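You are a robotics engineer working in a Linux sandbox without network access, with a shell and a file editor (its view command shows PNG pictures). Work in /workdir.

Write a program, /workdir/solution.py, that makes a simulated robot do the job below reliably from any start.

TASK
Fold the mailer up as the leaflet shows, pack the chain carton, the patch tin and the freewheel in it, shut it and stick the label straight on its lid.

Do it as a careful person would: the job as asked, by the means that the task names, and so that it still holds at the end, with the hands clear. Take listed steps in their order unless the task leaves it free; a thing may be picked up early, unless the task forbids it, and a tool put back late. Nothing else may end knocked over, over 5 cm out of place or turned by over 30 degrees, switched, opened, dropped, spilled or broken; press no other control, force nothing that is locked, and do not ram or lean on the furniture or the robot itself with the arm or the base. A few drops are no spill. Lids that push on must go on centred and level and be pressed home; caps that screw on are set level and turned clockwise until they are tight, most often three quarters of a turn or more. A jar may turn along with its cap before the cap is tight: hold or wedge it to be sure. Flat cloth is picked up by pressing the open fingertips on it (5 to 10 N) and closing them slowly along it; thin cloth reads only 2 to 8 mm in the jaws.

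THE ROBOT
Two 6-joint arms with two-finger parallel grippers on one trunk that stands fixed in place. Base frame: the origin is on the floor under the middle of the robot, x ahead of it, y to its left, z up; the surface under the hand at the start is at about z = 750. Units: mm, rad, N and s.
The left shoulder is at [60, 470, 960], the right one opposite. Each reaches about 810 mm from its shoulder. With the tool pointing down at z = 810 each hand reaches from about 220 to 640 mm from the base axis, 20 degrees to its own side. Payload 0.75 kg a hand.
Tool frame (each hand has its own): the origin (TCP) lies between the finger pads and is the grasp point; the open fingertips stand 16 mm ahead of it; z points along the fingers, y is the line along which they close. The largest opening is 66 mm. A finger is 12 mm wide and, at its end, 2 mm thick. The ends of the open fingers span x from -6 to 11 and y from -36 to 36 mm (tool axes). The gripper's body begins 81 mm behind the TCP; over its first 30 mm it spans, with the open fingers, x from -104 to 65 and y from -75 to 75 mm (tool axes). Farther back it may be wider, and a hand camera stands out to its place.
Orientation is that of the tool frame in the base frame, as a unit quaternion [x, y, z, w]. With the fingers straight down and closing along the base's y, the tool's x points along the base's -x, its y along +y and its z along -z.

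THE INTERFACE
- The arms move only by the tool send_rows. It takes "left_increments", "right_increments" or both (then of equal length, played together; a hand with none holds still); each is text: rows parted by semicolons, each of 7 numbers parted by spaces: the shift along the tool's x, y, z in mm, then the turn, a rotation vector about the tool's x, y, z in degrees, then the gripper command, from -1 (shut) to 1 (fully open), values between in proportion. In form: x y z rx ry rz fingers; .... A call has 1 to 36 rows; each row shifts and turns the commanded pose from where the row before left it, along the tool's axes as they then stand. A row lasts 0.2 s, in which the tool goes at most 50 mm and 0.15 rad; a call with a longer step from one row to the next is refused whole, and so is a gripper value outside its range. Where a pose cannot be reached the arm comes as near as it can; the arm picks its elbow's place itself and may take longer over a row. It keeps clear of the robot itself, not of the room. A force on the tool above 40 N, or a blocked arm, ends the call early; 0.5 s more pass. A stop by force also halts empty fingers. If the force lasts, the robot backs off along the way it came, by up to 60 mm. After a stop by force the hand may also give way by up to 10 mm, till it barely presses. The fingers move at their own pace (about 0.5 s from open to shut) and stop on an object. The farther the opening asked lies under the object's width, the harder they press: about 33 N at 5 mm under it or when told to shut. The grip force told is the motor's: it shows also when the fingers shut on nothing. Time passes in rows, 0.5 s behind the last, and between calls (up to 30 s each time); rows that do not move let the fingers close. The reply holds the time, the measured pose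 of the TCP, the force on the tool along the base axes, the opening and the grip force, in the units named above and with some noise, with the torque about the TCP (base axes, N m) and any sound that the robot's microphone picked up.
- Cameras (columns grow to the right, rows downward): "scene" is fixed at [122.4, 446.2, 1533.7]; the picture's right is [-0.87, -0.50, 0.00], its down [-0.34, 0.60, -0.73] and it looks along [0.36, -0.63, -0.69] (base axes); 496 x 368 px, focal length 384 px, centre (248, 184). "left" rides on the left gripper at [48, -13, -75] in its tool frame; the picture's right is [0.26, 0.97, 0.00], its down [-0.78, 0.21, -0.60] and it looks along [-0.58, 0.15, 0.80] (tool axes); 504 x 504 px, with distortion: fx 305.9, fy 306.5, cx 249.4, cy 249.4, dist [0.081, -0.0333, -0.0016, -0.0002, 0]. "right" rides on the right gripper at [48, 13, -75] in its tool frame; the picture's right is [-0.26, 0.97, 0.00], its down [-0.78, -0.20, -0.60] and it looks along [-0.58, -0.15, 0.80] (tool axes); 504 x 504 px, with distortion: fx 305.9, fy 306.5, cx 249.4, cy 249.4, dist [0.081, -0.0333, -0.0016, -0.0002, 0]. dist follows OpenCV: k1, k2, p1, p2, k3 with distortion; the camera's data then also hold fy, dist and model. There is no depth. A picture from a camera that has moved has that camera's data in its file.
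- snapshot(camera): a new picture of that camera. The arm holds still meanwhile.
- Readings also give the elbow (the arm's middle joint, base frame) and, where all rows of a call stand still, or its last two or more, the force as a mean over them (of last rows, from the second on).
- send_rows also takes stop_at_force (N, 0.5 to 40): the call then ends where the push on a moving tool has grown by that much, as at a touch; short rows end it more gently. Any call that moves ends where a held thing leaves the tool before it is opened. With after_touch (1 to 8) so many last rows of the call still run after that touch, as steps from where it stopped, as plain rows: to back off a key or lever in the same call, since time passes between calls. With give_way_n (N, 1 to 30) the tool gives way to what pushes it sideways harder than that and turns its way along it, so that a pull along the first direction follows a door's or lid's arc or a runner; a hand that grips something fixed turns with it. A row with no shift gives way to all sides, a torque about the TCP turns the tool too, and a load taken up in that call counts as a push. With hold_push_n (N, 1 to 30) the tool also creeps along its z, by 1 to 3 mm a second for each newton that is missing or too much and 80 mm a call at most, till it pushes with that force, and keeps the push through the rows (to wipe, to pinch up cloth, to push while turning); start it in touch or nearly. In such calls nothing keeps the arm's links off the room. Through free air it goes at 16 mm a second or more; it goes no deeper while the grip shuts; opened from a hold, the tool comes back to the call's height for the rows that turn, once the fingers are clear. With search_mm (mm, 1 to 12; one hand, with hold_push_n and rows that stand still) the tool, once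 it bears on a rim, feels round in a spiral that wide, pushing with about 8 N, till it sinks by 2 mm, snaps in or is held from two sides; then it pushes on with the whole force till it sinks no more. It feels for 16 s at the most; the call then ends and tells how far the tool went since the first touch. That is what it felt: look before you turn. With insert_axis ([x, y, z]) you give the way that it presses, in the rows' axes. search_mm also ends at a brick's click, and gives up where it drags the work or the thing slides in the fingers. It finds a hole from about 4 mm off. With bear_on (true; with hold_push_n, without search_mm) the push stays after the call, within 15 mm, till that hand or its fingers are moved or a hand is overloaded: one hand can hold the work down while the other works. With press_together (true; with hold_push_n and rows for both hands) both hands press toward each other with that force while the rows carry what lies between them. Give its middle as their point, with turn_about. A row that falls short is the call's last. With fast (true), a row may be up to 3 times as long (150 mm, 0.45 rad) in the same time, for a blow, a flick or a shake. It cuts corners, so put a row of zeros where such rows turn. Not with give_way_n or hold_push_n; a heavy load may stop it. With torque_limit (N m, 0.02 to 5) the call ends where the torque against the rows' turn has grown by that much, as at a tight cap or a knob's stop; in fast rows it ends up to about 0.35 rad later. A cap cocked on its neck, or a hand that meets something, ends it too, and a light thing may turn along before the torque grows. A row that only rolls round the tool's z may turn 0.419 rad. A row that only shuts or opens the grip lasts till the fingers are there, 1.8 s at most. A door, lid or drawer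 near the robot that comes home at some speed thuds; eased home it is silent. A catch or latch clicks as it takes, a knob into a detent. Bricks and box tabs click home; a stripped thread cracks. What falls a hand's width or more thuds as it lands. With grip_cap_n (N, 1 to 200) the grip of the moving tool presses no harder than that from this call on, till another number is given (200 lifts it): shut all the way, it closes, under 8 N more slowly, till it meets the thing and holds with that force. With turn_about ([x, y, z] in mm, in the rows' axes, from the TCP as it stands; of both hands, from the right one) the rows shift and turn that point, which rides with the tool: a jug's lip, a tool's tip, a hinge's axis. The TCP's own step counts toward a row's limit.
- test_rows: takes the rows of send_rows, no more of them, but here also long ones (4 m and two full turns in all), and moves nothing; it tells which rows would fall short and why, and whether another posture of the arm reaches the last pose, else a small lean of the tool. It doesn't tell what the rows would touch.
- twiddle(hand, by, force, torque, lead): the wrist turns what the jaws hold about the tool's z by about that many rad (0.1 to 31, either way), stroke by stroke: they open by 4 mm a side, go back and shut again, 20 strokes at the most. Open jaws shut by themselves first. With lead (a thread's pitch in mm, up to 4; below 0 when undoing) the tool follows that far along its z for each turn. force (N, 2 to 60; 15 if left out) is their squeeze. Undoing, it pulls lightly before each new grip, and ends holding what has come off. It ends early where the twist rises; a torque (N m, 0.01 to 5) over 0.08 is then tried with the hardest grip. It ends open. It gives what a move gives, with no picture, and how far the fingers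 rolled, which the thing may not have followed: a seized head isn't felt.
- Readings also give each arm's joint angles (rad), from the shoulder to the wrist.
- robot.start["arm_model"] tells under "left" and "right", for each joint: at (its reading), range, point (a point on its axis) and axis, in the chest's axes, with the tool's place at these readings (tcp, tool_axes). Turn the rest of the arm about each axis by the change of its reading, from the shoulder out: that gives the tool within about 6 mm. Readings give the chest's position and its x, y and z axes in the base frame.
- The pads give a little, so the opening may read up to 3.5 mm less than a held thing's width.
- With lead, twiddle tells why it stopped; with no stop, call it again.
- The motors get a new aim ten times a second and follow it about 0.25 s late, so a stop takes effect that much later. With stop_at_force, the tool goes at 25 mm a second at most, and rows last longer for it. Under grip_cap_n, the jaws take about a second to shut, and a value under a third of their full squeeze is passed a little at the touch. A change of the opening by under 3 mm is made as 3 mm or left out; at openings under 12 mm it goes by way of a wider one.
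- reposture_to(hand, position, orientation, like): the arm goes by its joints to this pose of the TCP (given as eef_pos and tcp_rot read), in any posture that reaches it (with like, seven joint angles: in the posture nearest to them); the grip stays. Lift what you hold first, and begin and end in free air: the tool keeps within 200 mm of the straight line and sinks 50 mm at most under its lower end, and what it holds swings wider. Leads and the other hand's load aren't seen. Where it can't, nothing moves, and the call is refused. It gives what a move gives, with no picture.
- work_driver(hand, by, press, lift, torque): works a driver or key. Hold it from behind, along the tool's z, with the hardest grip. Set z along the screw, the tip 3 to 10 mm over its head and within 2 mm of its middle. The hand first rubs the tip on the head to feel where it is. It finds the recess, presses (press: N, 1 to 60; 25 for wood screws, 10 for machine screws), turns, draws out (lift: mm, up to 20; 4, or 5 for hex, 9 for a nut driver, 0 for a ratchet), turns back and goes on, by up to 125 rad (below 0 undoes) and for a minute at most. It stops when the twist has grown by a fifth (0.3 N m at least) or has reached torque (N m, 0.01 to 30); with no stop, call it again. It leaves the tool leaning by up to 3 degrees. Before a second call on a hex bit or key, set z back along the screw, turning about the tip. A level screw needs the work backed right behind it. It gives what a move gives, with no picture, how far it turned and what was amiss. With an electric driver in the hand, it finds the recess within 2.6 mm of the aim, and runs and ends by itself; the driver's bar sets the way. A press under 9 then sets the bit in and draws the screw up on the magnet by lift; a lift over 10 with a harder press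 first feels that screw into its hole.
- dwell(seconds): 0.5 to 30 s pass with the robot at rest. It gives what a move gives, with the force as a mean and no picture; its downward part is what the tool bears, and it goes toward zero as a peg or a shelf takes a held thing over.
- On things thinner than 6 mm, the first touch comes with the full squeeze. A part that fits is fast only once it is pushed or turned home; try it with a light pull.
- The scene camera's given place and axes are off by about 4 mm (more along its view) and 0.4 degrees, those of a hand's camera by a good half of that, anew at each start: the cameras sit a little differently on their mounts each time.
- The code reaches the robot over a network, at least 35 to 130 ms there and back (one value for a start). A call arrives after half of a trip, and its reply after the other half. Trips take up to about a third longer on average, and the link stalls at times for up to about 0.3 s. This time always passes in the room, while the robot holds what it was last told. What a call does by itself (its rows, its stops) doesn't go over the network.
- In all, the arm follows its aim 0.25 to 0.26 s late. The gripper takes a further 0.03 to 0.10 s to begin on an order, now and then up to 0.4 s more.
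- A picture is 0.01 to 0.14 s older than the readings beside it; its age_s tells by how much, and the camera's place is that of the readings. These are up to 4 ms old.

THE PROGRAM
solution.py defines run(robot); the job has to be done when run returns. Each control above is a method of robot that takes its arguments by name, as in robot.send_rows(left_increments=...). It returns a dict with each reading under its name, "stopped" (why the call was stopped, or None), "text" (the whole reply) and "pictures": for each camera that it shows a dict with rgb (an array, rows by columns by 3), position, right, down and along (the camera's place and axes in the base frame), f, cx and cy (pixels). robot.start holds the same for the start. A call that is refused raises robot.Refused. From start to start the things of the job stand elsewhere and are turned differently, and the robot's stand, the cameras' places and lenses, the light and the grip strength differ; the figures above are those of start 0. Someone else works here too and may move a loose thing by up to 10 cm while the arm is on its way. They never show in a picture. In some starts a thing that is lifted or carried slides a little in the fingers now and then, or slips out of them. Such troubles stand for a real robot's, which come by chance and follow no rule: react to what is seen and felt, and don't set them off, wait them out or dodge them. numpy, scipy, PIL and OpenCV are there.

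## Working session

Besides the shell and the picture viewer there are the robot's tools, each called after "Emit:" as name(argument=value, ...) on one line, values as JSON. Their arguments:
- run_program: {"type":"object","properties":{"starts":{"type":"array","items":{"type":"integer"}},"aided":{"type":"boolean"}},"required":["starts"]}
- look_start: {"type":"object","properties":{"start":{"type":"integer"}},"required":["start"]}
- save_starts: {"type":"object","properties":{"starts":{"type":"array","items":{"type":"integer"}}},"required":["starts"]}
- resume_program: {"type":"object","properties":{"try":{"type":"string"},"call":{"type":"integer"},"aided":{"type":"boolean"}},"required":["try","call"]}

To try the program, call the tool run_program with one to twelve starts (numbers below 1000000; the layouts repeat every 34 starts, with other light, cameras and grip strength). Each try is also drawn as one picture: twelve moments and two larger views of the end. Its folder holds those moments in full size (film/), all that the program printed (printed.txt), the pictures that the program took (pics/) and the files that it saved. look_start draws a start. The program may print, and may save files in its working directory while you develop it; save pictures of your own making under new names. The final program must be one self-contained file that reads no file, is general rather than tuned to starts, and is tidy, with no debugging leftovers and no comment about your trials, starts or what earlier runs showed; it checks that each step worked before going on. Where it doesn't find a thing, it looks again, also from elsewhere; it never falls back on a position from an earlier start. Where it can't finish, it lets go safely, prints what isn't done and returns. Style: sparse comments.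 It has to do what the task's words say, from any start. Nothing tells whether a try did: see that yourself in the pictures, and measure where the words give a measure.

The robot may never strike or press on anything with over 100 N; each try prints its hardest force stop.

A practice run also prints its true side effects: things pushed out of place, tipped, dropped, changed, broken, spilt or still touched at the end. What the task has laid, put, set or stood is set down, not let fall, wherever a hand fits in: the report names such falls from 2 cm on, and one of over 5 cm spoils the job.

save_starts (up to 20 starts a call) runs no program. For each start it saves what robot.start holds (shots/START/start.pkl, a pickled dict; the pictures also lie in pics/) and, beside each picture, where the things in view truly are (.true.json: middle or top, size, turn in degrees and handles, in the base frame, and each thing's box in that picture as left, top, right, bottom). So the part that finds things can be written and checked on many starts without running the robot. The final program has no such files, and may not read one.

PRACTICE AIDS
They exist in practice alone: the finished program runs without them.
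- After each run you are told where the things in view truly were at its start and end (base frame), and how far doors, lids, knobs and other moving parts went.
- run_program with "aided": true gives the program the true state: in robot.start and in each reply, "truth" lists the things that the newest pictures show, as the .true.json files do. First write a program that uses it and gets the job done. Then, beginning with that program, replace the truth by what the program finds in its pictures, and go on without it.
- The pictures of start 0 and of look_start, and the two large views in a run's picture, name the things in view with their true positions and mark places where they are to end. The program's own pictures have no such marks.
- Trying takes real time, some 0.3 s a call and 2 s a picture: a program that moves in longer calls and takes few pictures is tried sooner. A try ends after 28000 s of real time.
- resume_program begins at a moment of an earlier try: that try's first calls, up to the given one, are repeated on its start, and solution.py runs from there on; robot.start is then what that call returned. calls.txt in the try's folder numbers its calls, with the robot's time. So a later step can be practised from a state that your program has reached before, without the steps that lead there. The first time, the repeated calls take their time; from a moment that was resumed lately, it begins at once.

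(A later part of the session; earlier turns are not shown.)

```bash
cd /workdir && ls && wc -l src/*.py && grep -n "coloured(" src/*.py && diff -r src_114 src
```

```text
__pycache__
dev
pics
runs
shots
solution.py
src
src_096
src_114
start0
tmp
   223 src/a_core.py
   118 src/b_flat.py
   247 src/c_bot.py
    88 src/d_box.py
   183 src/e_eye.py
   428 src/f_fold.py
   155 src/g_lid.py
   270 src/h_pack.py
   173 src/i_label.py
   208 src/j_job.py
  2093 total
src/e_eye.py:20:def coloured(channel, least):
src/e_eye.py:45:    'chain carton': (range(0, 180, 10), coloured(2, .45), round_rectangle(100, 52, (-7, 14)), red, round_rectangle(91, 42.6, (0, -3), (0, 3))),
src/e_eye.py:46:    'patch tin': (range(0, 180, 10), coloured(1, .3), round_rectangle(70, 40, (-6, 14)), red, round_rectangle(63, 32.8, (0, -3), (0, 3))),
diff -r src_114/d_box.py src/d_box.py
9c9
<         'base': (None, (0, 0), (0, 1), both([(93.3, -56.5), (93.3, 56.5)])),
---
>         'base': (None, (0, 56.5), (0, 1), both([(93.3, -56.5), (93.3, 56.5)])),
diff -r src_114/f_fold.py src/f_fold.py
60a61,63
>         if doubt and self.folds['right outer'] and not self.rolled[1]:
>             tipped = [track(views, self.box, {**self.folds, 'base': -a, 'back': a, 'lid': 0, 'flap': 0}, (), 60) for a in range(12, 57, 11)]
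>             place, folds, score = max((place, folds, score), *tipped, key=lambda fit: fit[2])
286a290,301
>     def finish_curl(self, s):
>         """A finger that stays high is wedged on the unbent wall, and goes again further in."""
>         arm = self.arms[HAND[s]]
>         for attempt in range(3):
>             self.curl_side(s, (75, 95))
>             if arm.pose[0][2] - arm.aim[0][2] < 6.5:
>                 return
>             self.do(s, [(*self.inner_finger(s, [(100, 82, 12, 56)])[0], 0 * EZ)], 5)
>             self.box = Place(*self.at(s, -5, 0, 0)[:2], self.box.xyt[2])
>             self.curl_side(s, (-15, 15, 35, 55))
>         raise Failed('the top of the side does not bend')
> 
378a394
>         before = self.box
379a396,397
>         # The pinched ear keeps the mailer from sliding sideways
>         self.box = Place(*before(before.local(self.box.origin) * EY)[:2], self.box.xyt[2])
387c405
<             self.curl_side(1, (75, 95))
---
>             self.finish_curl(1)
401c419,420
<             self.curl_side(-1, (-15, 15, 35, 55, 75, 95))
---
>             self.curl_side(-1, (-15, 15, 35, 55))
>             self.finish_curl(-1)
diff -r src_114/h_pack.py src/h_pack.py
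36c36
<         self.items, self.packed, self.carried, self.left_edge = {}, [], None, None
---
>         self.items, self.packed, self.botched, self.carried, self.left_edge = {}, [], [], None, None
107c107,108
<         """The turns of a thing's frame at which the hand can hold it in a place, each with the arm's posture."""
---
>         """The turns of a thing's frame at which the hand can hold it in a place, each with the arm's posture.
>         A grip that has failed twice is left out."""
110a112,113
>             if sum(np.linalg.norm(p - p0) < 15 and np.trace(R @ R0.T) > 2.8 for p0, R0 in self.botched) > 1:
>                 continue
113c116
<                 if all(x is not None for x in q):
---
>                 if all(x is not None for x in q) and (z or arm.margin(q[0]) > .04):
134a138
>         self.botched.append((p, R))
147a152
>         self.botched.pop()
diff -r src_114/j_job.py src/j_job.py
142c142,144
<         if self.rolled[-1] and self.folds['lid'] < -12 and len(self.packed) < len(ITEMS):
---
>         if self.folds['base']:
>             self.right_mailer(loose)
>         elif self.rolled[-1] and self.folds['lid'] < -12 and len(self.packed) < len(ITEMS):
145a148,154
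> 
>     def right_mailer(self, loose):
>         """Let go with its back wall half bent, the mailer may tip onto its lid. Press it down by its flat side."""
>         self.folds['base'] = 0
>         self.reach(-1, (self.at(-1, 135, 12, 80), self.tool(-1, 25, 0, -130), 0), 150)
>         self.do(-1, [(self.at(-1, 135, 12, 5),), (None, None, None, -8 * EZ)], 4)
>         self.sense(1, loose=loose, doubt=True)
```

```bash
cd /workdir && cat src/a_core.py src/b_flat.py
```

```text
import re
from collections import namedtuple
from contextlib import suppress
from functools import cached_property
from itertools import product

import cv2
import numpy as np
from scipy.ndimage import gaussian_filter1d
from scipy.optimize import least_squares
from scipy.spatial.transform import Rotation as Rot

TABLE = 750.0
HANDS = ('left', 'right')
SIDE = {'left': -1, 'right': 1}
JOINTS = [0, 1, 3, 4, 5, 6]
EX, EY, EZ = np.eye(3)


class Failed(Exception):
    pass


def vec(*v):
    return np.array(v, float)


def unit(v):
    v = np.asarray(v, float)
    return v / np.linalg.norm(v)


def sind(deg):
    return np.sin(np.radians(deg))


def cosd(deg):
    return np.cos(np.radians(deg))


def expm(w):
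    a = np.sqrt(w @ w)
    if a < 1e-12:
        return np.eye(3)
    x, y, z = w / a
    K = np.array([[0, -z, y], [z, 0, -x], [-y, x, 0]])
    return np.eye(3) + np.sin(a) * K + (1 - np.cos(a)) * K @ K


def logm(R):
    return Rot.from_matrix(R).as_rotvec()


def rot(axis, deg):
    return expm(unit(axis) * np.radians(deg))


def frame(z, y):
    z = unit(z)
    y = unit(np.asarray(y, float) - z * np.dot(y, z))
    return np.column_stack([np.cross(y, z), y, z])


def cross(a, b):
    return a[..., [1, 2, 0]] * b[..., [2, 0, 1]] - a[..., [2, 0, 1]] * b[..., [1, 2, 0]]


DOWN = frame(-EZ, EY)
TIP = vec(4.7, 0, 16)
# The gripper's bulk behind its fingertips, as boxes in the tool's axes
BULK = np.array([((-25, -76, -117), (21, 76, -90)), ((-120, -23, -157), (-70, 23, -110)),
                 ((-80, -38, -215), (30, 38, -117)), ((20, -28, -112), (64, 28, -88))], float)
TRUNK_EDGE = np.array([(x, y, z) for x, z in ((178, 838), (178, 808), (148, 838)) for y in range(-600, 600, 12)], float)


def gap(p, R, points):
    """The least distance of points from the bulk of a hand at a pose."""
    local = ((points - p) @ R)[:, None]
    return np.linalg.norm(local - np.clip(local, BULK[:, 0], BULK[:, 1]), axis=2).min()


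class Arm:
    """Kinematics of one arm. Poses are those of the point between the fingertips."""
    STIFFNESS = vec(150, 320, 330, 50, 115, 30) * 1000

    def __init__(self, name, start):
        self.name = name
        m = start['arm_model'][name]
        self.at = np.array(m['at'])[JOINTS]
        self.limits = np.array(m['range'])[JOINTS]
        self.axes = np.array([unit(m['axis'][j]) for j in JOINTS])
        self.points = np.array(m['point'])[JOINTS] + vec(0, 0, round(start['chest position'][2]))
        self.tcp = np.array(m['tcp']) + vec(0, 0, round(start['chest position'][2]))
        self.tool = Rot.from_matrix(np.array(m['tool_axes']).T).as_matrix()
        self.offset = np.zeros(6)
        self.mount = np.zeros(6)
        self.balance = np.ones(3)
        self.read(start)
        self.opening = 66.0
        self.settle()

    def settle(self):
        """Take the measured pose as the commanded one."""
        self.cmd, self.push = self.raw, np.zeros(3)
        self.goal = self.q.copy()
        self.lag = np.zeros(6)

    def stall(self):
        """Take it that the command has stopped short where the arm is."""
        self.goal = self.q.copy()
        self.cmd = self.fk(self.q - self.lag)[:2]

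    def fk(self, q):
        R, t = np.eye(3), np.zeros(3)
        axes, points = np.empty((6, 3)), np.empty((6, 3))
        for j in range(6):
            axes[j], points[j] = R @ self.axes[j], R @ self.points[j] + t
            Q = expm(axes[j] * (q[j] - self.at[j]))
            R, t = Q @ R, Q @ (t - points[j]) + points[j]
        p = R @ self.tcp + t
        return p, R @ self.tool, cross(axes, p - points).T, axes.T

    def true(self, q):
        p, R, Jp, Jr = self.fk(q + self.offset)
        return p + R @ TIP, R, Jp + cross(Jr.T, R @ TIP).T, Jr

    def ik(self, p, R, q):
        q = q.copy()
        for _ in range(40):
            p0, R0, Jp, Jr = self.true(q)
            e = np.r_[p - p0, 200 * logm(R @ R0.T)]
            if np.abs(e).max() < .02:
                break
            J = np.vstack([Jp, 200 * Jr])
            d = np.linalg.solve(J.T @ J + np.eye(6), J.T @ e)
            q += d * min(1, .3 / np.abs(d).max())
        return q, np.abs(e).max()

    def posture(self, p, R):
        """Joint angles for a pose, with the elbow up and the wrist unflipped; None if out of reach."""
        for roll in (0, 2, -2):
            q, miss = self.ik(p, R, vec(np.arctan2(*(p - self.points[0])[1::-1]), .4, 1.3, 0, 1.2, roll))
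            if q[4] < 0:
                q[3:] = q[3] + np.pi, -q[4], q[5] + np.pi
            q[3:] = (q[3:] + np.pi) % (2 * np.pi) - np.pi
            if miss < 1 and self.margin(q) > 0:
                return q
        return None

    def margin(self, q):
        """How far the joints are from their limits, less a little for safety."""
        return min((q - self.limits[:, 0]).min(), (self.limits[:, 1] - q).min()) - .03

    def read(self, reply):
        n = self.name
        self.raw = np.array(reply[n + '_eef_pos']), Rot.from_quat(reply[n + '_tcp_rot']).as_matrix()
        q = np.array(reply[n + '_joint angles'])[JOINTS]
        p, _, Jp, _ = self.fk(q)
        self.q = q + Jp.T @ np.linalg.solve(Jp @ Jp.T + 3e3 * np.eye(3), self.raw[0] - p)
        self.width = reply[n + '_gripper_width']
        self.force = np.array(reply[n + '_force'])

    @property
    def pose(self):
        return self.true(self.q)[:2]

    @property
    def aim(self):
        return self.true(self.goal)[:2]

    def friction(self, q):
        """How far the joints rest off their command after turning up and after turning down."""
        p, R = self.fk(q)[:2]
        reach = np.linalg.norm((p - 200 * R[:, 2] - self.points[1])[:2]) - 450
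        return vec(-2.5, -11 + .028 * reach, -8, -2, 0, -3) / 1000, vec(2.5, 27 + .075 * reach, 7.5, 2, 7, 3) / 1000

    def trim(self, gain):
        """Put a miss in free air down to the command, so that the next row makes up for it."""
        p0, R0 = self.fk(self.goal)[:2]
        p1, R1 = self.fk(self.goal + gain * (self.q - self.goal))[:2]
        self.cmd = self.cmd[0] + p1 - p0, R1 @ R0.T @ self.cmd[1]

    def row(self, q, opening, push):
        """One row towards joint angles q, leading each joint by its friction and by what it takes to push."""
        lo, hi = self.friction(q)
        self.lag = np.clip(self.lag - (q - self.goal) * (hi - lo) / .004, lo, hi)
        self.goal, self.opening, self.push = q, opening, push
        p1, R1 = self.fk(q - self.lag + push @ self.true(q)[2] / self.STIFFNESS)[:2]
        p0, R0 = self.cmd
        shift, turn = R0.T @ (p1 - p0), logm(R0.T @ R1)
        shift *= min(1, 49.5 / max(np.linalg.norm(shift), 1e-9))
        turn *= min(1, .148 / max(np.linalg.norm(turn), 1e-9))
        row = np.round(np.r_[shift, np.degrees(turn), opening / 33 - 1], 3)
        self.cmd = p0 + R0 @ row[:3], R0 @ expm(np.radians(row[3:6]))
        return ' '.join('%.3f' % x for x in row)


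def camera_pose(pic):
    R = np.column_stack([pic['right'], pic['down'], pic['along']])
    return np.array(pic['position'], float), Rot.from_matrix(R).as_matrix()


def project(pic, X, pose):
    c = (np.asarray(X, float) - pose[0]) @ pose[1]
    z = np.maximum(c[..., 2], 1e-3)
    x, y = c[..., 0] / z, c[..., 1] / z
    if 'dist' in pic:
        k1, k2, p1, p2, k3 = pic['dist']
        r2 = np.minimum(x * x + y * y, 2.0)
        k = 1 + k1 * r2 + k2 * r2 ** 2 + k3 * r2 ** 3
        x, y = x * k + 2 * p1 * x * y + p2 * (r2 + 2 * x * x), y * k + p1 * (r2 + 2 * y * y) + 2 * p2 * x * y
    return np.clip(np.stack([pic['f'] * x + pic['cx'], pic.get('fy', pic['f']) * y + pic['cy']], -1), -9999, 9999)


def sample(img, px):
    px = px.astype(np.float32)
    shape = px.shape[:-1]
    px = px.reshape(shape[0], -1, 2)
    return cv2.remap(img, px[..., 0], px[..., 1], cv2.INTER_LINEAR).reshape(shape + img.shape[2:])


def nudge(pose, x):
    return pose[0] + x[:3], expm(x[3:6]) @ pose[1]


# The flat blank in its own frame: x to the right, y towards the lid, in mm.
CARD = 2.6
HALF_OUTLINE = [
    (0, 287.3), (58, 287.3), (63, 286), (70.5, 281.5), (76.5, 273), (77.5, 255), (77.5, 230.5), (82.5, 230), (82.5, 223),
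    (136.3, 204.3), (136.3, 169.5), (126, 154), (115, 139), (104, 129), (93, 123.5), (82.5, 121.5), (82.5, 120),
    (90.3, 120), (90.3, 118), (118.5, 116), (142.5, 102), (142.5, 63), (139.5, 60), (139.5, 58), (156.3, 58), (156.3, 54),
    (163, 53.5), (224.3, 50.5), (224.3, -50.5), (163, -53.5), (156.3, -54), (156.3, -58), (139.5, -58), (139.5, -60),
    (142.5, -63), (142.5, -102), (118.5, -116), (90.3, -118), (90.3, -119.3), (10.5, -119.3), (7.4, -111.9), (0, -108.8)]
OUTLINE = np.array(HALF_OUTLINE + [(-u, v) for u, v in HALF_OUTLINE[-2:0:-1]], float)
RIM, CUT, CREASE = 0, 1, 2


def flat_marks():
    lines = [(a, b, RIM) for a, b in zip(OUTLINE, np.roll(OUTLINE, -1, 0))]
    for s in (-1, 1):
        for t in (-1, 1):
            lines += [((87 * s, 19 * t), (87 * s, 40.5 * t), CUT), ((95 * s, 59 * t), (137 * s, 59 * t), CUT),
                      ((90 * s, 64 * t), (90 * s, 114 * t), CREASE)]
        lines.append(((81.8 * s, 128), (81.8 * s, 220), CREASE))
    lines += [((-75, v), (75, v), CREASE) for v in (-56.5, 56.5, 119.4, 229.1)]
    marks = []
    for a, b, kind in lines:
        a, d = np.array(a, float), np.subtract(b, a)
        length = np.linalg.norm(d)
        n, d = int(length / 7), d / length
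        marks += [(*(a + d * (2 + (i + .5) / n * (length - 4))), -d[1], d[0], kind) for i in range(n)]
    marks = np.array(marks)
    return marks[:, :2], marks[:, 2:4], marks[:, 4].astype(int)


MARKS, MARK_NORMALS, MARK_KINDS = flat_marks()


class Place:
    """A frame that lies on the table."""

    def __init__(self, x, y, yaw):
        self.xyt = vec(x, y, yaw)
        self.origin, self.R = vec(x, y, TABLE), expm(EZ * yaw)

    def __call__(self, p):
        return self.origin + np.asarray(p, float) @ self.R.T

    def flat(self, uv, z=CARD):
        return self.origin + uv @ self.R[:, :2].T + EZ * z

    def local(self, p):
        return (p - self.origin) @ self.R


def card_contrast(pic):
    """Log brightness in which card stands out from wood, and where either is in view."""
    rgb = pic['rgb'].astype(np.float32) + 8
    soft = cv2.GaussianBlur(rgb, (0, 0), 1.5)
    brown = ((np.log(soft[..., 0] / soft[..., 2]) > .24) & (soft[..., 0] > 60)).astype(np.uint8)
    brown = cv2.morphologyEx(brown, cv2.MORPH_CLOSE, np.ones((9, 9), np.uint8))
    brown = cv2.erode(brown, np.ones((5, 5), np.uint8), borderValue=0)
    return np.log(rgb[..., 2] * .7 + rgb[..., 1] * .3), brown.astype(np.float32)


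def search_blank(pic, pose, guess, reach, turn, count=1):
    """The likeliest places of the flat blank round a guess, by its outline."""
    grey, usable = card_contrast(pic)
    res, k = 3.0, int(reach / 3)
    axis = np.arange(-110 - k, 111 + k) * res
    px = project(pic, guess.flat(np.stack(np.meshgrid(axis, axis), -1)), pose)
    seen = cv2.erode((sample(usable, px) > .99).astype(np.uint8), np.ones((3, 3), np.uint8))
    gy, gx = np.gradient(sample(cv2.GaussianBlur(grey, (0, 0), 1.0), px))
    weight = seen / (np.hypot(gx, gy) + .05)
    gx, gy = (cv2.GaussianBlur(g * weight, (0, 0), 1.5) for g in (gx, gy))
    found = []
    for a in np.radians(np.arange(-turn, turn + .1, 2)):
        R = expm(EZ * a)[:2, :2]
        cells = np.round(MARKS[MARK_KINDS == RIM] @ R.T / res).astype(int) + 110
        score = np.zeros((2 * k + 1, 2 * k + 1), np.float32)
        for (i, j), n in zip(cells, MARK_NORMALS[MARK_KINDS == RIM] @ R.T):
            score -= gx[j:j + 2 * k + 1, i:i + 2 * k + 1] * n[0] + gy[j:j + 2 * k + 1, i:i + 2 * k + 1] * n[1]
        j, i = np.unravel_index(score.argmax(), score.shape)
        found.append((score[j, i], Place(*guess.flat(vec(i - k, j - k) * res)[:2], guess.xyt[2] + a)))
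    return [place for _, place in sorted(found, key=lambda f: -f[0])[:count]]


def fit_camera(pic, pose, place, radii=(14, 10, 6, 4, 3, 2.5)):
    """The camera pose that puts the blank's lines on those in the picture, its weight, and the share that fits."""
    grey, usable = card_contrast(pic)
    grey = cv2.GaussianBlur(grey, (0, 0), .7)
    along = MARK_NORMALS[:, ::-1] * [1, -1]
    origin, rows = pose[0], np.arange(len(MARKS))
    for radius in radii:
        s = np.linspace(-1, 1, 41) * (radius + 3)
        ds = s[1] - s[0]
        uv = (MARKS[:, None, None] + s[:, None, None] * MARK_NORMALS[:, None, None]
              + np.linspace(-2.5, 2.5, 5)[:, None] * along[:, None, None])
        px = project(pic, place.flat(uv), pose)
        profile, seen = sample(grey, px).mean(2), sample(usable, px).min(2) > .9
        step = -gaussian_filter1d(profile, .8 / ds, order=1, mode='nearest') / ds
        line = gaussian_filter1d(profile, 1.5 / ds, order=2, mode='nearest', truncate=6) / ds ** 2 * 2
        r = np.where((MARK_KINDS == RIM)[:, None], step, line) * (np.abs(s) <= radius) * seen
        k = np.clip(r.argmax(1), 1, len(s) - 2)
        a, b, c = r[rows, k - 1], r[rows, k], r[rows, k + 1]
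        seen = seen[:, 14:27].all(1)
        good = (a > 0) & (c > 0) & (b > np.where(MARK_KINDS == CREASE, .008, .025)) & seen
        good &= (MARK_KINDS != CREASE) | (radius < 7)
        if good.sum() < 20:
            return pose, np.zeros((6, 6)), 0, 0.0
        offset = s[k] + ds * .5 * (a - c) / np.minimum(a - 2 * b + c, -1e-9)
        X = place.flat(MARKS[good])
        hit = project(pic, place.flat((MARKS + offset[:, None] * MARK_NORMALS)[good]), pose)
        t = project(pic, place.flat((MARKS + along)[good]), pose) - project(pic, X, pose)
        normal = t[:, ::-1] * [1, -1] / np.maximum(np.linalg.norm(t, axis=1), 1e-9)[:, None]
        fit = least_squares(
            lambda x: np.r_[((project(pic, X, nudge(pose, x)) - hit) * normal).sum(1), (pose[0] + x[:3] - origin) / 60],
            np.zeros(6), x_scale=[1, 1, 1, .003, .003, .003], loss='cauchy', f_scale=radius / 5, max_nfev=15)
        pose = nudge(pose, fit.x)
    fitting = int((np.abs(fit.fun[:-3]) < .8).sum())
    return pose, fit.jac.T @ fit.jac, fitting, fitting / seen.sum()
```

```bash
cd /workdir && cat src/c_bot.py src/d_box.py
```

```text
FINGER = np.array([(x, y, -back) for back, xs, ys in ((0, (-5, 5), (0, 2)), (16, (-11, 10), (1, 8)), (78, (-34, 32), (6, 32)))
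                   for x in xs for y in ys], float)
FINGER_COLOUR = vec(42, 39, 35)
OPEN_FINGERS = np.vstack([(FINGER + 33 * EY) * [1, s, 1] for s in (-1, 1)])


class View:
    """A picture together with the readings at its time."""

    def __init__(self, pic, arm=None):
        self.pic, self.arm = pic, arm
        if arm:
            self.pic = {**pic, 'rgb': pic['rgb'] * arm.balance}
            self.q, self.width = arm.q.copy(), arm.width
            p, R = camera_pose(pic)
            self.eye = arm.raw[1].T @ (p - arm.raw[0]) - TIP, arm.raw[1].T @ R

    @property
    def pose(self):
        if not self.arm:
            return camera_pose(self.pic)
        p, R = self.arm.true(self.q)[:2]
        c, C = nudge(self.arm.eye, self.arm.mount)
        return p + R @ c, R @ C

    @cached_property
    def fingers(self):
        mask = np.zeros(self.pic['rgb'].shape[:2], np.uint8)
        for s in (-1, 1) if self.arm else ():
            px = project(self.pic, (FINGER + EY * self.width / 2) * [1, s, 1], self.eye)
            cv2.fillConvexPoly(mask, cv2.convexHull(px.astype(np.int32)), 1)
        return mask

    @cached_property
    def free(self):
        """Where the hand's own fingers don't hide the view."""
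        return cv2.erode(np.pad(1 - self.fingers[2:-2, 2:-2], 2), np.ones((9, 9), np.uint8))

    def white_balance(self):
        """The gains that give the grey fingers their usual colour."""
        colours = self.pic['rgb'][cv2.erode(self.fingers, np.ones((15, 15), np.uint8)) > 0]
        return FINGER_COLOUR / colours[colours.sum(1) <= np.percentile(colours.sum(1), 60)].mean(0)

    @cached_property
    def logs(self):
        return np.log(cv2.GaussianBlur(self.pic['rgb'].astype(np.float32), (0, 0), .7) + 10)

    def flatten(self, image, points):
        """An image's values at a grid of points in the room; NaN where they aren't in view."""
        px = project(self.pic, points, self.pose)
        return np.where(sample(self.free, px) > 0, sample(image.astype(np.float32), px), np.nan)


class Bot:
    def __init__(self, robot):
        self.robot, self.reply, self.clicks, self.busy = robot, robot.start, 0, HANDS
        self.arms = {h: Arm(h, robot.start) for h in HANDS}
        for h, arm in self.arms.items():
            view = View(robot.start['pictures'][h], arm)
            arm.eye, arm.balance = view.eye, view.white_balance()

    def update(self, reply):
        self.reply = reply
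        self.clicks += ''.join(re.findall(r'heard:.*', reply.get('text', ''))).count('click')
        for arm in self.arms.values():
            arm.read(reply)

    def look(self, camera):
        return View(self.robot.snapshot(camera=camera)['pictures'][camera], self.arms.get(camera))

    def move(self, speed=25, turn=6.5, rest=0, options=None, **ways):
        """Play ways of (point, orientation, opening, push) for one hand or both; speed is in mm a row."""
        count = max(len(w) for w in ways.values())
        plans = {h: self.plan((*self.arms[h].aim, self.arms[h].opening, self.arms[h].push), way, count) for h, way in ways.items()}
        steps = np.max([self.steps(plan, speed, turn) for plan in plans.values()], 0)
        paths = {h: self.follow(self.arms[h], self.arms[h].goal, plan, steps) for h, plan in plans.items()}
        self.play({h: p + p[-1:] * rest for h, p in paths.items()}, options)

    def go(self, speed=40, turn=7.5, **ways):
        """A move that ends in free air."""
        self.move(speed, turn, 1, **ways)
        for h in ways:
            self.arms[h].trim(.7)

    def swing(self, **goals):
        """Go by the joints to the given angles."""
        paths = {}
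        for h, stops in goals.items():
            arm = self.arms[h]
            q0, paths[h] = arm.goal, []
            for q1 in map(np.array, stops):
                paths[h] += [(q, arm.opening, 0 * EZ) for q in self.by_joints(arm, q0, q1)]
                q0 = q1
        count = max(len(p) for p in paths.values()) + 1
        self.play({h: p + p[-1:] * (count - len(p)) for h, p in paths.items()})

    def hop(self, height, avoid=None, **goals):
        """Go to poses (point, orientation, opening) by way of a height over the table, or higher to pass over points."""
        paths = {}
        for h, (p, R, opening) in goals.items():
            arm = self.arms[h]
            for level in TABLE + np.arange(height, height + 151, 25):
                over = np.r_[p[:2], max(p[2], level)]
                q = arm.posture(over, R)
                if q is None:
                    raise Failed('the %s hand cannot reach %s' % (h, np.round(over)))
                rise, across = self.rise(arm, level), []
                lowest = min(over[2], max(arm.aim[0][2], level))
                for x in self.by_joints(arm, rise[-1][0], q):
                    at, axes = arm.true(x)[:2]
                    across.append((arm.ik(at + EZ * max(lowest - at[2], 0), axes, x)[0], opening, 0 * EZ))
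                if avoid is None or min(gap(*arm.true(x)[:2], avoid) for x, _, _ in across) > 12:
                    break
            paths[h] = rise + across + self.line(arm, across[-1], [(p,)], 25)
        count = max(len(p) for p in paths.values()) + 1
        self.play({h: p + p[-1:] * (count - len(p)) for h, p in paths.items()})
        for h in goals:
            self.arms[h].trim(.7)

    def rise(self, arm, level):
        """Straight up, or somewhat towards the shoulder where the arm is stretched out."""
        p = arm.aim[0]
        for back in (0, 30, 60, 90):
            up = p + EZ * max(level - p[2], 0) + back * unit((arm.points[0] - p) * [1, 1, 0])
            with suppress(Failed):
                return self.line(arm, (arm.goal, arm.opening, arm.push), [(None, None, None, 0 * EZ), (up,)], 30)
        raise Failed('the %s hand cannot rise' % arm.name)

    def line(self, arm, first, way, speed):
        plan = self.plan((*arm.true(first[0])[:2], *first[1:]), way, len(way))
        return self.follow(arm, first[0], plan, self.steps(plan, speed, 7.5))

    @staticmethod
    def plan(first, way, count):
        plan = [first]
        for i in range(count):
            given = (*way[i], None, None, None) if i < len(way) else (None,) * 4
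            plan.append(tuple(old if new is None else new for old, new in zip(plan[-1], given)))
        return plan

    @staticmethod
    def steps(plan, speed, turn):
        return [max(1, int(np.ceil(max(np.linalg.norm(p1 - p0) / speed, np.degrees(np.linalg.norm(logm(R1 @ R0.T))) / turn,
                                       np.linalg.norm(f1 - f0) / 3) - .05)))
                for (p0, R0, _, f0), (p1, R1, _, f1) in zip(plan, plan[1:])]

    @staticmethod
    def follow(arm, q, plan, steps):
        path, least = [], min(arm.margin(q) - .002, 0)
        for (p0, R0, w0, f0), (p1, R1, w1, f1), n in zip(plan, plan[1:], steps):
            turn = logm(R1 @ R0.T)
            for f in np.arange(1, n + 1) / n:
                q, miss = arm.ik(p0 + (p1 - p0) * f, expm(turn * f) @ R0, q)
                q[5] -= np.clip(q[5] - np.clip(q[5], *arm.limits[5] + [.04, -.04]), -.12, .12)
                if miss > 1 or arm.margin(q) < least:
                    raise Failed('the %s hand cannot reach %s %s' % (arm.name, np.round(p0 + (p1 - p0) * f), np.round(q, 2)))
                path.append((q, w0 + (w1 - w0) * f, f0 + (f1 - f0) * f))
        return path

    @staticmethod
    def by_joints(arm, q0, q1):
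        poses = [arm.fk(q0 + (q1 - q0) * f)[:2] for f in np.linspace(0, 1, 7)]
        n = int(6 * max(max(np.linalg.norm(b[0] - a[0]) / 45, np.linalg.norm(logm(b[1] @ a[1].T)) / .14)
                        for a, b in zip(poses, poses[1:]))) + 1
        return [q0 + (q1 - q0) * (i + 1) / n for i in range(n)]

    def play(self, paths, options=None):
        """Send the rows. After a jolt on a hand that only holds, or a row that falls a little short, the rest still runs."""
        self.busy = list(paths)
        holding = {h: (arm.goal, arm.opening, arm.push) for h, arm in self.arms.items() if h not in paths}
        while any(paths.values()):
            rows = {h + '_increments': '; '.join(self.arms[h].row(*x) for x in p[:36]) for h, p in paths.items()}
            try:
                self.update(self.robot.send_rows(**rows, **(options or {})))
            except self.robot.Refused as refusal:
                for h in paths:
                    self.arms[h].stall()
                raise Failed(refusal)
            why, done = self.reply['stopped'], 36
            short = re.search(r'out of reach.*?row (\d+).*?short by ([\d.]+)', self.reply.get('text', ''))
            if why:
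                jolted = [h for h in holding if re.search(r'%s hand\): the (force|held)' % h, why)]
                for h in [*paths, *jolted] if 'left the tool' in why else HANDS:
                    self.arms[h].settle()
                if not jolted and 'left the tool' not in why:
                    raise Failed(why)
                done = int(re.search(r'row (\d+)', why).group(1)) - len(jolted)
                paths = {**paths, **{h: [holding.pop(h)] * max(map(len, paths.values())) for h in jolted}}
            elif short:
                for h in paths:
                    self.arms[h].stall()
                if float(short.group(2)) > 6:
                    raise Failed('a hand is stopped short of its aim')
                done = int(short.group(1))
            paths = {h: p[done:] for h, p in paths.items()}

    def aim_camera(self, hand, target, along, distance, heading):
        """The hand's pose from which its camera looks along a direction at a target."""
        c, C = self.arms[hand].eye
        R = frame(along, heading) @ C.T
        return target - unit(along) * distance - R @ c, R


def calibrate(shots, place):
    """Fit the arms' reading errors and the blank's place to camera poses (view, pose, weight) in the blank's frame."""
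    arms = list({view.arm for view, _, _ in shots})
    spread = np.r_[.025, .012, .012, .07, .04, .07, [2.0] * 3, [.004] * 3]
    floor = np.diag(vec(.4, .4, .4, .0012, .0012, .0012) ** 2)
    whiten = [np.linalg.cholesky(np.linalg.inv(np.linalg.inv(w) + floor)).T for _, _, w in shots]

    def residuals(x):
        at = Place(*(place.xyt + x[:3] * [1, 1, .005]))
        for i, arm in enumerate(arms):
            arm.offset, arm.mount = (x[3 + 12 * i:15 + 12 * i] * spread).reshape(2, 6)
        out = [x[3:]]
        for arm in arms:
            q = next(view.q for view, _, _ in shots if view.arm is arm)
            out.append((arm.fk(q + arm.offset)[0] - arm.fk(q)[0]) / 6)
        for (view, (c, C), _), W in zip(shots, whiten):
            p, R = view.pose
            out.append(W @ np.r_[at.local(p) - c, logm(at.R.T @ R @ C.T)])
        return np.concatenate(out)

    fit = least_squares(residuals, np.zeros(3 + 12 * len(arms)), loss='soft_l1', f_scale=2.5)
    return Place(*(place.xyt + fit.x[:3] * [1, 1, .005])), residuals(fit.x)[15 * len(arms):].reshape(-1, 6)


def measure_blank(view, guess, reach, turn):
    """(view, camera pose in the blank's frame, weight) and the blank's rough place, or None if it isn't seen."""
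    pose, home, best = view.pose, Place(0, 0, 0), None
    for place in search_blank(view.pic, pose, guess, reach, turn, 3):
        (c, C), weight, count, share = fit_camera(view.pic, (home(place.local(pose[0])), place.R.T @ pose[1]), home)
        if count > 70 and share > .55 and (not best or count > best[0]):
            best = count, (view, (home.local(c), C), weight), place
            if share > .75:
                break
    return best and best[1:]


def locate(shot):
    """The blank's place from one camera pose in its frame."""
    view, (c, C), _ = shot
    p, R = view.pose
    yaw = logm(R @ C.T)[2]
    return Place(*(p - expm(EZ * yaw) @ c)[:2], yaw)


def mailer_panels():
    """name: (parent, point on the crease, direction away from the crease, outline in the flat blank)"""
    def both(half):
        return half + [(-u, v) for u, v in half[::-1]]

    panels = {
        'base': (None, (0, 56.5), (0, 1), both([(93.3, -56.5), (93.3, 56.5)])),
        'front': ('base', (0, -56.5), (0, -1), both([(4, -109.6), (9, -114), (10.5, -119.3), (90.3, -119.3), (90.3, -56.5)])),
        'back': ('base', (0, 56.5), (0, 1), both([(90.3, 56.5), (90.3, 119.4)])),
        'lid': ('back', (0, 119.4), (0, 1), both([(82.3, 119.4), (82.3, 229.1)])),
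        'flap': ('lid', (0, 229.1), (0, 1), both([(77.5, 229.1), (77.5, 255), (76.5, 273), (70.5, 281.5), (60, 287.3)]))}
    ear = [(90, 60), (139.5, 60), (142.5, 63), (142.5, 102), (118.5, 116), (90, 118)]
    sides = {
        'front ear': ('front', 90, [(u, -v) for u, v in ear]),
        'back ear': ('back', 90, ear),
        'outer': ('base', 93.3, [(93.3, -58), (156.3, -58), (156.3, 58), (93.3, 58)]),
        'top': ('outer', 156.3, [(156.3, -54), (163.1, -53.5), (163.1, 53.5), (156.3, 54)]),
        'inner': ('top', 163.1, [(163.1, -53.5), (224.3, -50.5), (224.3, 50.5), (163.1, 53.5)]),
        'wing': ('lid', 82, [(82, 121.5), (93, 123.5), (104, 129), (115, 139), (136.3, 169.5), (136.3, 204.3), (82, 223)])}
    for h, s in SIDE.items():
        for name, (parent, crease, outline) in sides.items():
            parent = h + ' ' + parent if parent in sides else parent
            panels[h + ' ' + name] = parent, (crease * s, 0), (s, 0), [(u * s, v) for u, v in outline]
    return {name: (parent, vec(*at, CARD / 2), vec(*away, 0), np.array(outline, float))
            for name, (parent, at, away, outline) in panels.items()}


PANELS = mailer_panels()


def panel_frames(place, folds):
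    """For each panel (t, R), so that t + R @ p is where the point p of the flat blank lies. Folds are in degrees."""
    frames = {None: (place.origin, place.R)}
    for name, (parent, at, away, _) in PANELS.items():
        t, R = frames[parent]
        Q = R @ rot(np.cross(away, EZ), folds.get(name, 0))
        frames[name] = t + R @ at - Q @ at, Q
    return frames


def panel_edges():
    """Points along every panel's outline, with their directions; creases count for the panel nearer the base."""
    points, names = [], []
    for name, (parent, at, away, outline) in PANELS.items():
        for a, b in zip(outline, np.roll(outline, -1, 0)):
            length = np.linalg.norm(b - a)
            if length > 9 and not (parent and np.abs(np.array([a, b]) @ away[:2] - at @ away).max() < .1):
                count = int(length / 6)
                points += [(*(a + (b - a) * (i + .5) / count), CARD / 2, *(b - a) / length, 0) for i in range(count)]
                names += [name] * count
    return np.array(points).reshape(-1, 2, 3), np.array(names)


EDGES, EDGE_PANELS = panel_edges()
PANEL_MAP = np.full((620, 620), -1, np.int32)
for number, (*_, corners) in enumerate(PANELS.values()):
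    cv2.fillPoly(PANEL_MAP, [np.round(corners + 310).astype(np.int32)], number)


def carried_by(name):
    """A panel and all that hangs on it."""
    return [name] + [n for child, (parent, *_) in PANELS.items() if parent == name for n in carried_by(child)]


def outline_points(place, folds):
    return np.vstack([t + EDGES[EDGE_PANELS == name, 0] @ R.T for name, (t, R) in panel_frames(place, folds).items() if name])


def visible_edges(eye, place, folds, names):
    """The points and directions of these panels' edges, and which of them no other panel hides."""
    frames = panel_frames(place, folds)
    points, along = [], []
    for name in names:
        t, R = frames[name]
        edges = EDGES[EDGE_PANELS == name]
        points.append(t + edges[:, 0] @ R.T + R[:, 2] * np.sign((eye - t) @ R[:, 2]) * CARD / 2)
        along.append(edges[:, 1] @ R.T)
    points = np.vstack(points)
    open_to_view = np.ones(len(points), bool)
    for number, name in enumerate(PANELS):
        t, R = frames[name]
        a, b = (points - t) @ R, (eye - t) @ R
        share = (CARD / 2 - a[:, 2]) / (b[2] - a[:, 2] + 1e-9)
        i, j = np.clip(np.round(a + share[:, None] * (b - a))[:, :2].T + 310, 0, 619).astype(int)
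        open_to_view &= (PANEL_MAP[j, i] != number) | (share * np.linalg.norm(b - a, axis=1) < 3) | (share > 1)
    return points, np.vstack(along), open_to_view
```

```bash
cd /workdir && cat src/e_eye.py
```

```text
def grid(xs, ys):
    return np.stack(np.meshgrid(xs, ys), -1).astype(float)


def round_rectangle(length, width, *offsets):
    """Pairs of points along a rectangle, each offset outwards from it."""
    pairs = []
    for n, half in ((vec(1, 0), (length / 2, width / 2)), (vec(0, 1), (width / 2, length / 2))):
        for t in np.linspace(5 - half[1], half[1] - 5, int(half[1] / 3)):
            pairs += [[s * (n * (half[0] + d) + n[::-1] * t) for d in pair] for s in (-1, 1) for pair in offsets]
    return np.array(pairs)


def round_circle(*radii):
    return np.array([[r * vec(cosd(a), sind(a)) for r in pair] for a in range(0, 360, 10) for pair in radii])


def coloured(channel, least):
    def mask(logs):
        found = (logs[..., channel] - logs[..., 0] > least) & (logs.argmax(2) == channel)
        return cv2.morphologyEx(found.astype(np.uint8), cv2.MORPH_CLOSE, np.ones((11, 11), np.uint8))
    return mask


def brass(logs):
    return 2 * logs[..., 0] - logs[..., 2]


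def white(logs):
    return 2.5 * logs[..., 2]


def bright(logs):
    return 2 * logs[..., 0]


def red(logs):
    return logs[..., 0]


# name: turns to try, then for finding and for fitting: what stands out, and pairs of points where it does and doesn't
PATTERNS = {
    'chain carton': (range(0, 180, 10), coloured(2, .45), round_rectangle(100, 52, (-7, 14)), red, round_rectangle(91, 42.6, (0, -3), (0, 3))),
    'patch tin': (range(0, 180, 10), coloured(1, .3), round_rectangle(70, 40, (-6, 14)), red, round_rectangle(63, 32.8, (0, -3), (0, 3))),
    'freewheel': ([0], brass, round_circle((21, 28.5), (21, 27)), brass, round_circle((23, 26.5), (19.5, 16))),
    'label': (range(-80, 91, 10), white, round_rectangle(85, 60, (-4, 6)), bright, round_rectangle(85, 60, (-1.5, 1.5)))}


def match(view, image, pairs, plane, reach, turns, step):
    """How well a pattern fits at best in a plane (origin, axes), and its own origin and axes there."""
    k, m = int(reach / step), int(np.linalg.norm(pairs, axis=2).max() / step) + 1
    axis, size, (origin, R) = np.arange(-k - m, k + m + 1) * step, 2 * k + 1, plane
    flat = view.flatten(image, origin + grid(axis, axis) @ R[:, :2].T)
    best = -np.inf, None
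    for turn in turns:
        score = np.zeros((size, size), np.float32)
        for (i, j), (a, b) in np.round(pairs @ rot(EZ, turn)[:2, :2].T / step).astype(int) + m:
            score += np.nan_to_num(np.clip(flat[j:j + size, i:i + size] - flat[b:b + size, a:a + size], -1, 1))
        j, i = np.unravel_index(cv2.GaussianBlur(score, (0, 0), 1).argmax(), score.shape)
        if score[j, i] / len(pairs) > best[0]:
            best = score[j, i] / len(pairs), (origin + R @ vec(i - k, j - k, 0) * step, R @ rot(EZ, turn))
    return best


def find_in_plane(view, name, plane, reach):
    turns, coarse, outline, fine, lines = PATTERNS[name]
    score, plane = match(view, coarse(view.logs), outline, plane, reach, turns, 3)
    if score < .4:
        return 0, plane
    fit, plane = match(view, fine(view.logs), lines, plane, 10, np.arange(-12, 13) if turns[1:] else [0], .7)
    return score + fit, plane


def find_pattern(view, name, z, around, reach):
    """How well a thing whose top is at height z shows in a view, and its place."""
    score, (origin, R) = find_in_plane(view, name, (around((0, 0, z)), around.R), reach)
    return score, Place(*origin[:2], np.arctan2(R[1, 0], R[0, 0]))


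def table_colours(views, xs, ys):
    """Warmth and brightness of a grid on the table in each view, measured from those of the wood."""
    points, colours = Place(0, 0, 0).flat(grid(xs, ys), 0), []
    for view in views:
        warmth, blue = (view.flatten(x, points) for x in (view.logs[..., 0] - view.logs[..., 2], view.logs[..., 2]))
        seen = ~np.isnan(blue) & (xs < 600)
        if seen.sum() > 200:
            wood = seen & (warmth > np.percentile(warmth[seen], 80) - .15)
            colours.append((warmth - np.median(warmth[wood]), blue - np.median(blue[wood])))
    return np.array(colours).swapaxes(0, 1)


def table_end(views, xs, ys):
    """The row of a grid at which the wood ends."""
    warmth, blue = table_colours(views, xs, ys)
    wood, seen = ((np.abs(warmth) < .17) & (blue > -.4)).any(0).sum(1), (~np.isnan(blue)).any(0).sum(1)
    beyond = np.convolve(wood < .25 * seen + 1, np.ones(3))[2:] == 3
    beyond[:wood.argmax()] = False
    return np.append(ys[beyond], ys[-1])[0]


def room_behind(views, things):
    """How far back the table is free of the white leaflet behind the working spot."""
    xs, ys = np.arange(280, 720, 3), np.arange(-105, 280, 3)
    warmth, blue = table_colours(views, xs, ys)
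    paper = ((warmth < -.3) & (blue > .5)).any(0) & (ys < 85)[:, None] & (xs > 600)
    for thing in things:
        paper &= np.linalg.norm(grid(xs, ys) - thing.origin[:2], axis=2) > 75
    paper = cv2.morphologyEx(paper.astype(np.uint8), cv2.MORPH_OPEN, np.ones((9, 3), np.uint8))
    return np.append(xs[paper.any(0)], xs[-1])[0]


FOLD_RANGES = {'front': (0, 104), 'back': (0, 100), 'lid': (-51, 94), 'flap': (-15, 121), 'ear': (-45, 130),
               'outer': (0, 91), 'top': (0, 100), 'inner': (0, 100), 'wing': (-15, 130)}


class Edges:
    """Scores how well an outline in the room lies on the edges in a view."""

    def __init__(self, view, blur=1.0):
        self.pic, self.pose = view.pic, view.pose
        blue, warmth = view.logs[..., 2], view.logs[..., 0] - view.logs[..., 2]
        hand = ((warmth < .2) & (blue < np.log(105))).astype(np.uint8)
        hand = cv2.dilate(cv2.morphologyEx(hand, cv2.MORPH_OPEN, np.ones((7, 7), np.uint8)), np.ones((7, 7), np.uint8))
        self.usable = (view.free * (1 - hand)).astype(np.float32)
        self.slopes = np.dstack([g for x in (blue, 1.5 * warmth) for g in np.gradient(cv2.GaussianBlur(x, (0, 0), blur))]) * blur ** .7

    def score(self, points, along):
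        """For arrays (candidate, point, xyz), the score of each point."""
        px = project(self.pic, points, self.pose)
        t = project(self.pic, points + along, self.pose) - px
        t /= np.linalg.norm(t, axis=-1, keepdims=True) + 1e-9
        g = sample(self.slopes, px)
        across = np.hypot(g[..., 0] * t[..., 0] - g[..., 1] * t[..., 1], g[..., 2] * t[..., 0] - g[..., 3] * t[..., 1])
        lengthwise = np.hypot(g[..., 0] * t[..., 1] + g[..., 1] * t[..., 0], g[..., 2] * t[..., 1] + g[..., 3] * t[..., 0])
        return (across / (across + 2 * lengthwise + .03) - .25) * sample(self.usable, px)


def fit_place(edges, place, folds, names, reach, turn, step):
    """The mailer's best place within a reach and a turn of the given one, and the mean score of the edges in view."""
    k = int(reach / step)
    shifts = np.c_[grid(*[np.arange(-k, k + 1) * step] * 2).reshape(-1, 2), np.zeros((2 * k + 1) ** 2)]
    outlines = []
    for e in edges:
        points, along, seen = visible_edges(e.pose[0], place, folds, names)
        outlines.append((e, points[seen] - place.origin, along[seen]))
    best = -np.inf, place, 0
    for a in np.arange(-int(turn / step * 2), int(turn / step * 2) + 1) * step / 2:
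        R = rot(EZ, a).T
        scores = np.hstack([e.score(place.origin + shifts[:, None] + points @ R, along @ R) for e, points, along in outlines])
        i = scores.sum(1).argmax()
        if scores[i].sum() > best[0]:
            best = scores[i].sum(), Place(*(place.xyt + [*shifts[i, :2], np.radians(a)])), scores[i].sum() / ((scores[i] != 0).sum() + 10)
    return best[1:]


def outline_score(edges, place, folds):
    """How much of the mailer's outline shows in the views; lines that fall together in a picture count once."""
    total = 0
    for e in edges:
        points, along, seen = visible_edges(e.pose[0], place, folds, PANELS)
        points, along = np.vstack([(points + along * d)[seen] for d in (-2, 0, 2)]), np.vstack([along[seen]] * 3)
        _, cell, count = np.unique(project(e.pic, points, e.pose) // 3 @ [1, 20000], return_inverse=True, return_counts=True)
        total += (e.score(points[None], along)[0] / count[cell]).sum()
    return total


def track(views, place, folds, loose, reach):
    """Fit the mailer's place and its loose folds, starting from what is expected; also gives how well the whole fits."""
    coarse, rough, fine = ([Edges(view, blur) for view in views] for blur in (4, 2, 1))
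    firm = [name for name in PANELS if not any(name in carried_by(other) for other in loose)]
    if reach > 12:
        place = fit_place(coarse, place, folds, firm, reach, 30, 6)[0]
    place = fit_place(rough, place, folds, firm, 12, 6, 3)[0]
    place = fit_place(fine, place, folds, firm, 3, 1.5, 1)[0]
    found = dict(folds)
    for edges in (rough, rough, fine):
        for name in filter(loose.__contains__, PANELS):
            angles = found[name] + np.arange(-3, 4) if edges is fine else np.arange(*FOLD_RANGES[name.split()[-1]], 3)
            found[name] = max(angles, key=lambda a: outline_score(edges, place, {**found, name: a}) - min(abs(a - folds[name]) / 5, 4))
    place, score = fit_place(fine, place, found, PANELS, 2, 1, .5)
    return place, found, score
```

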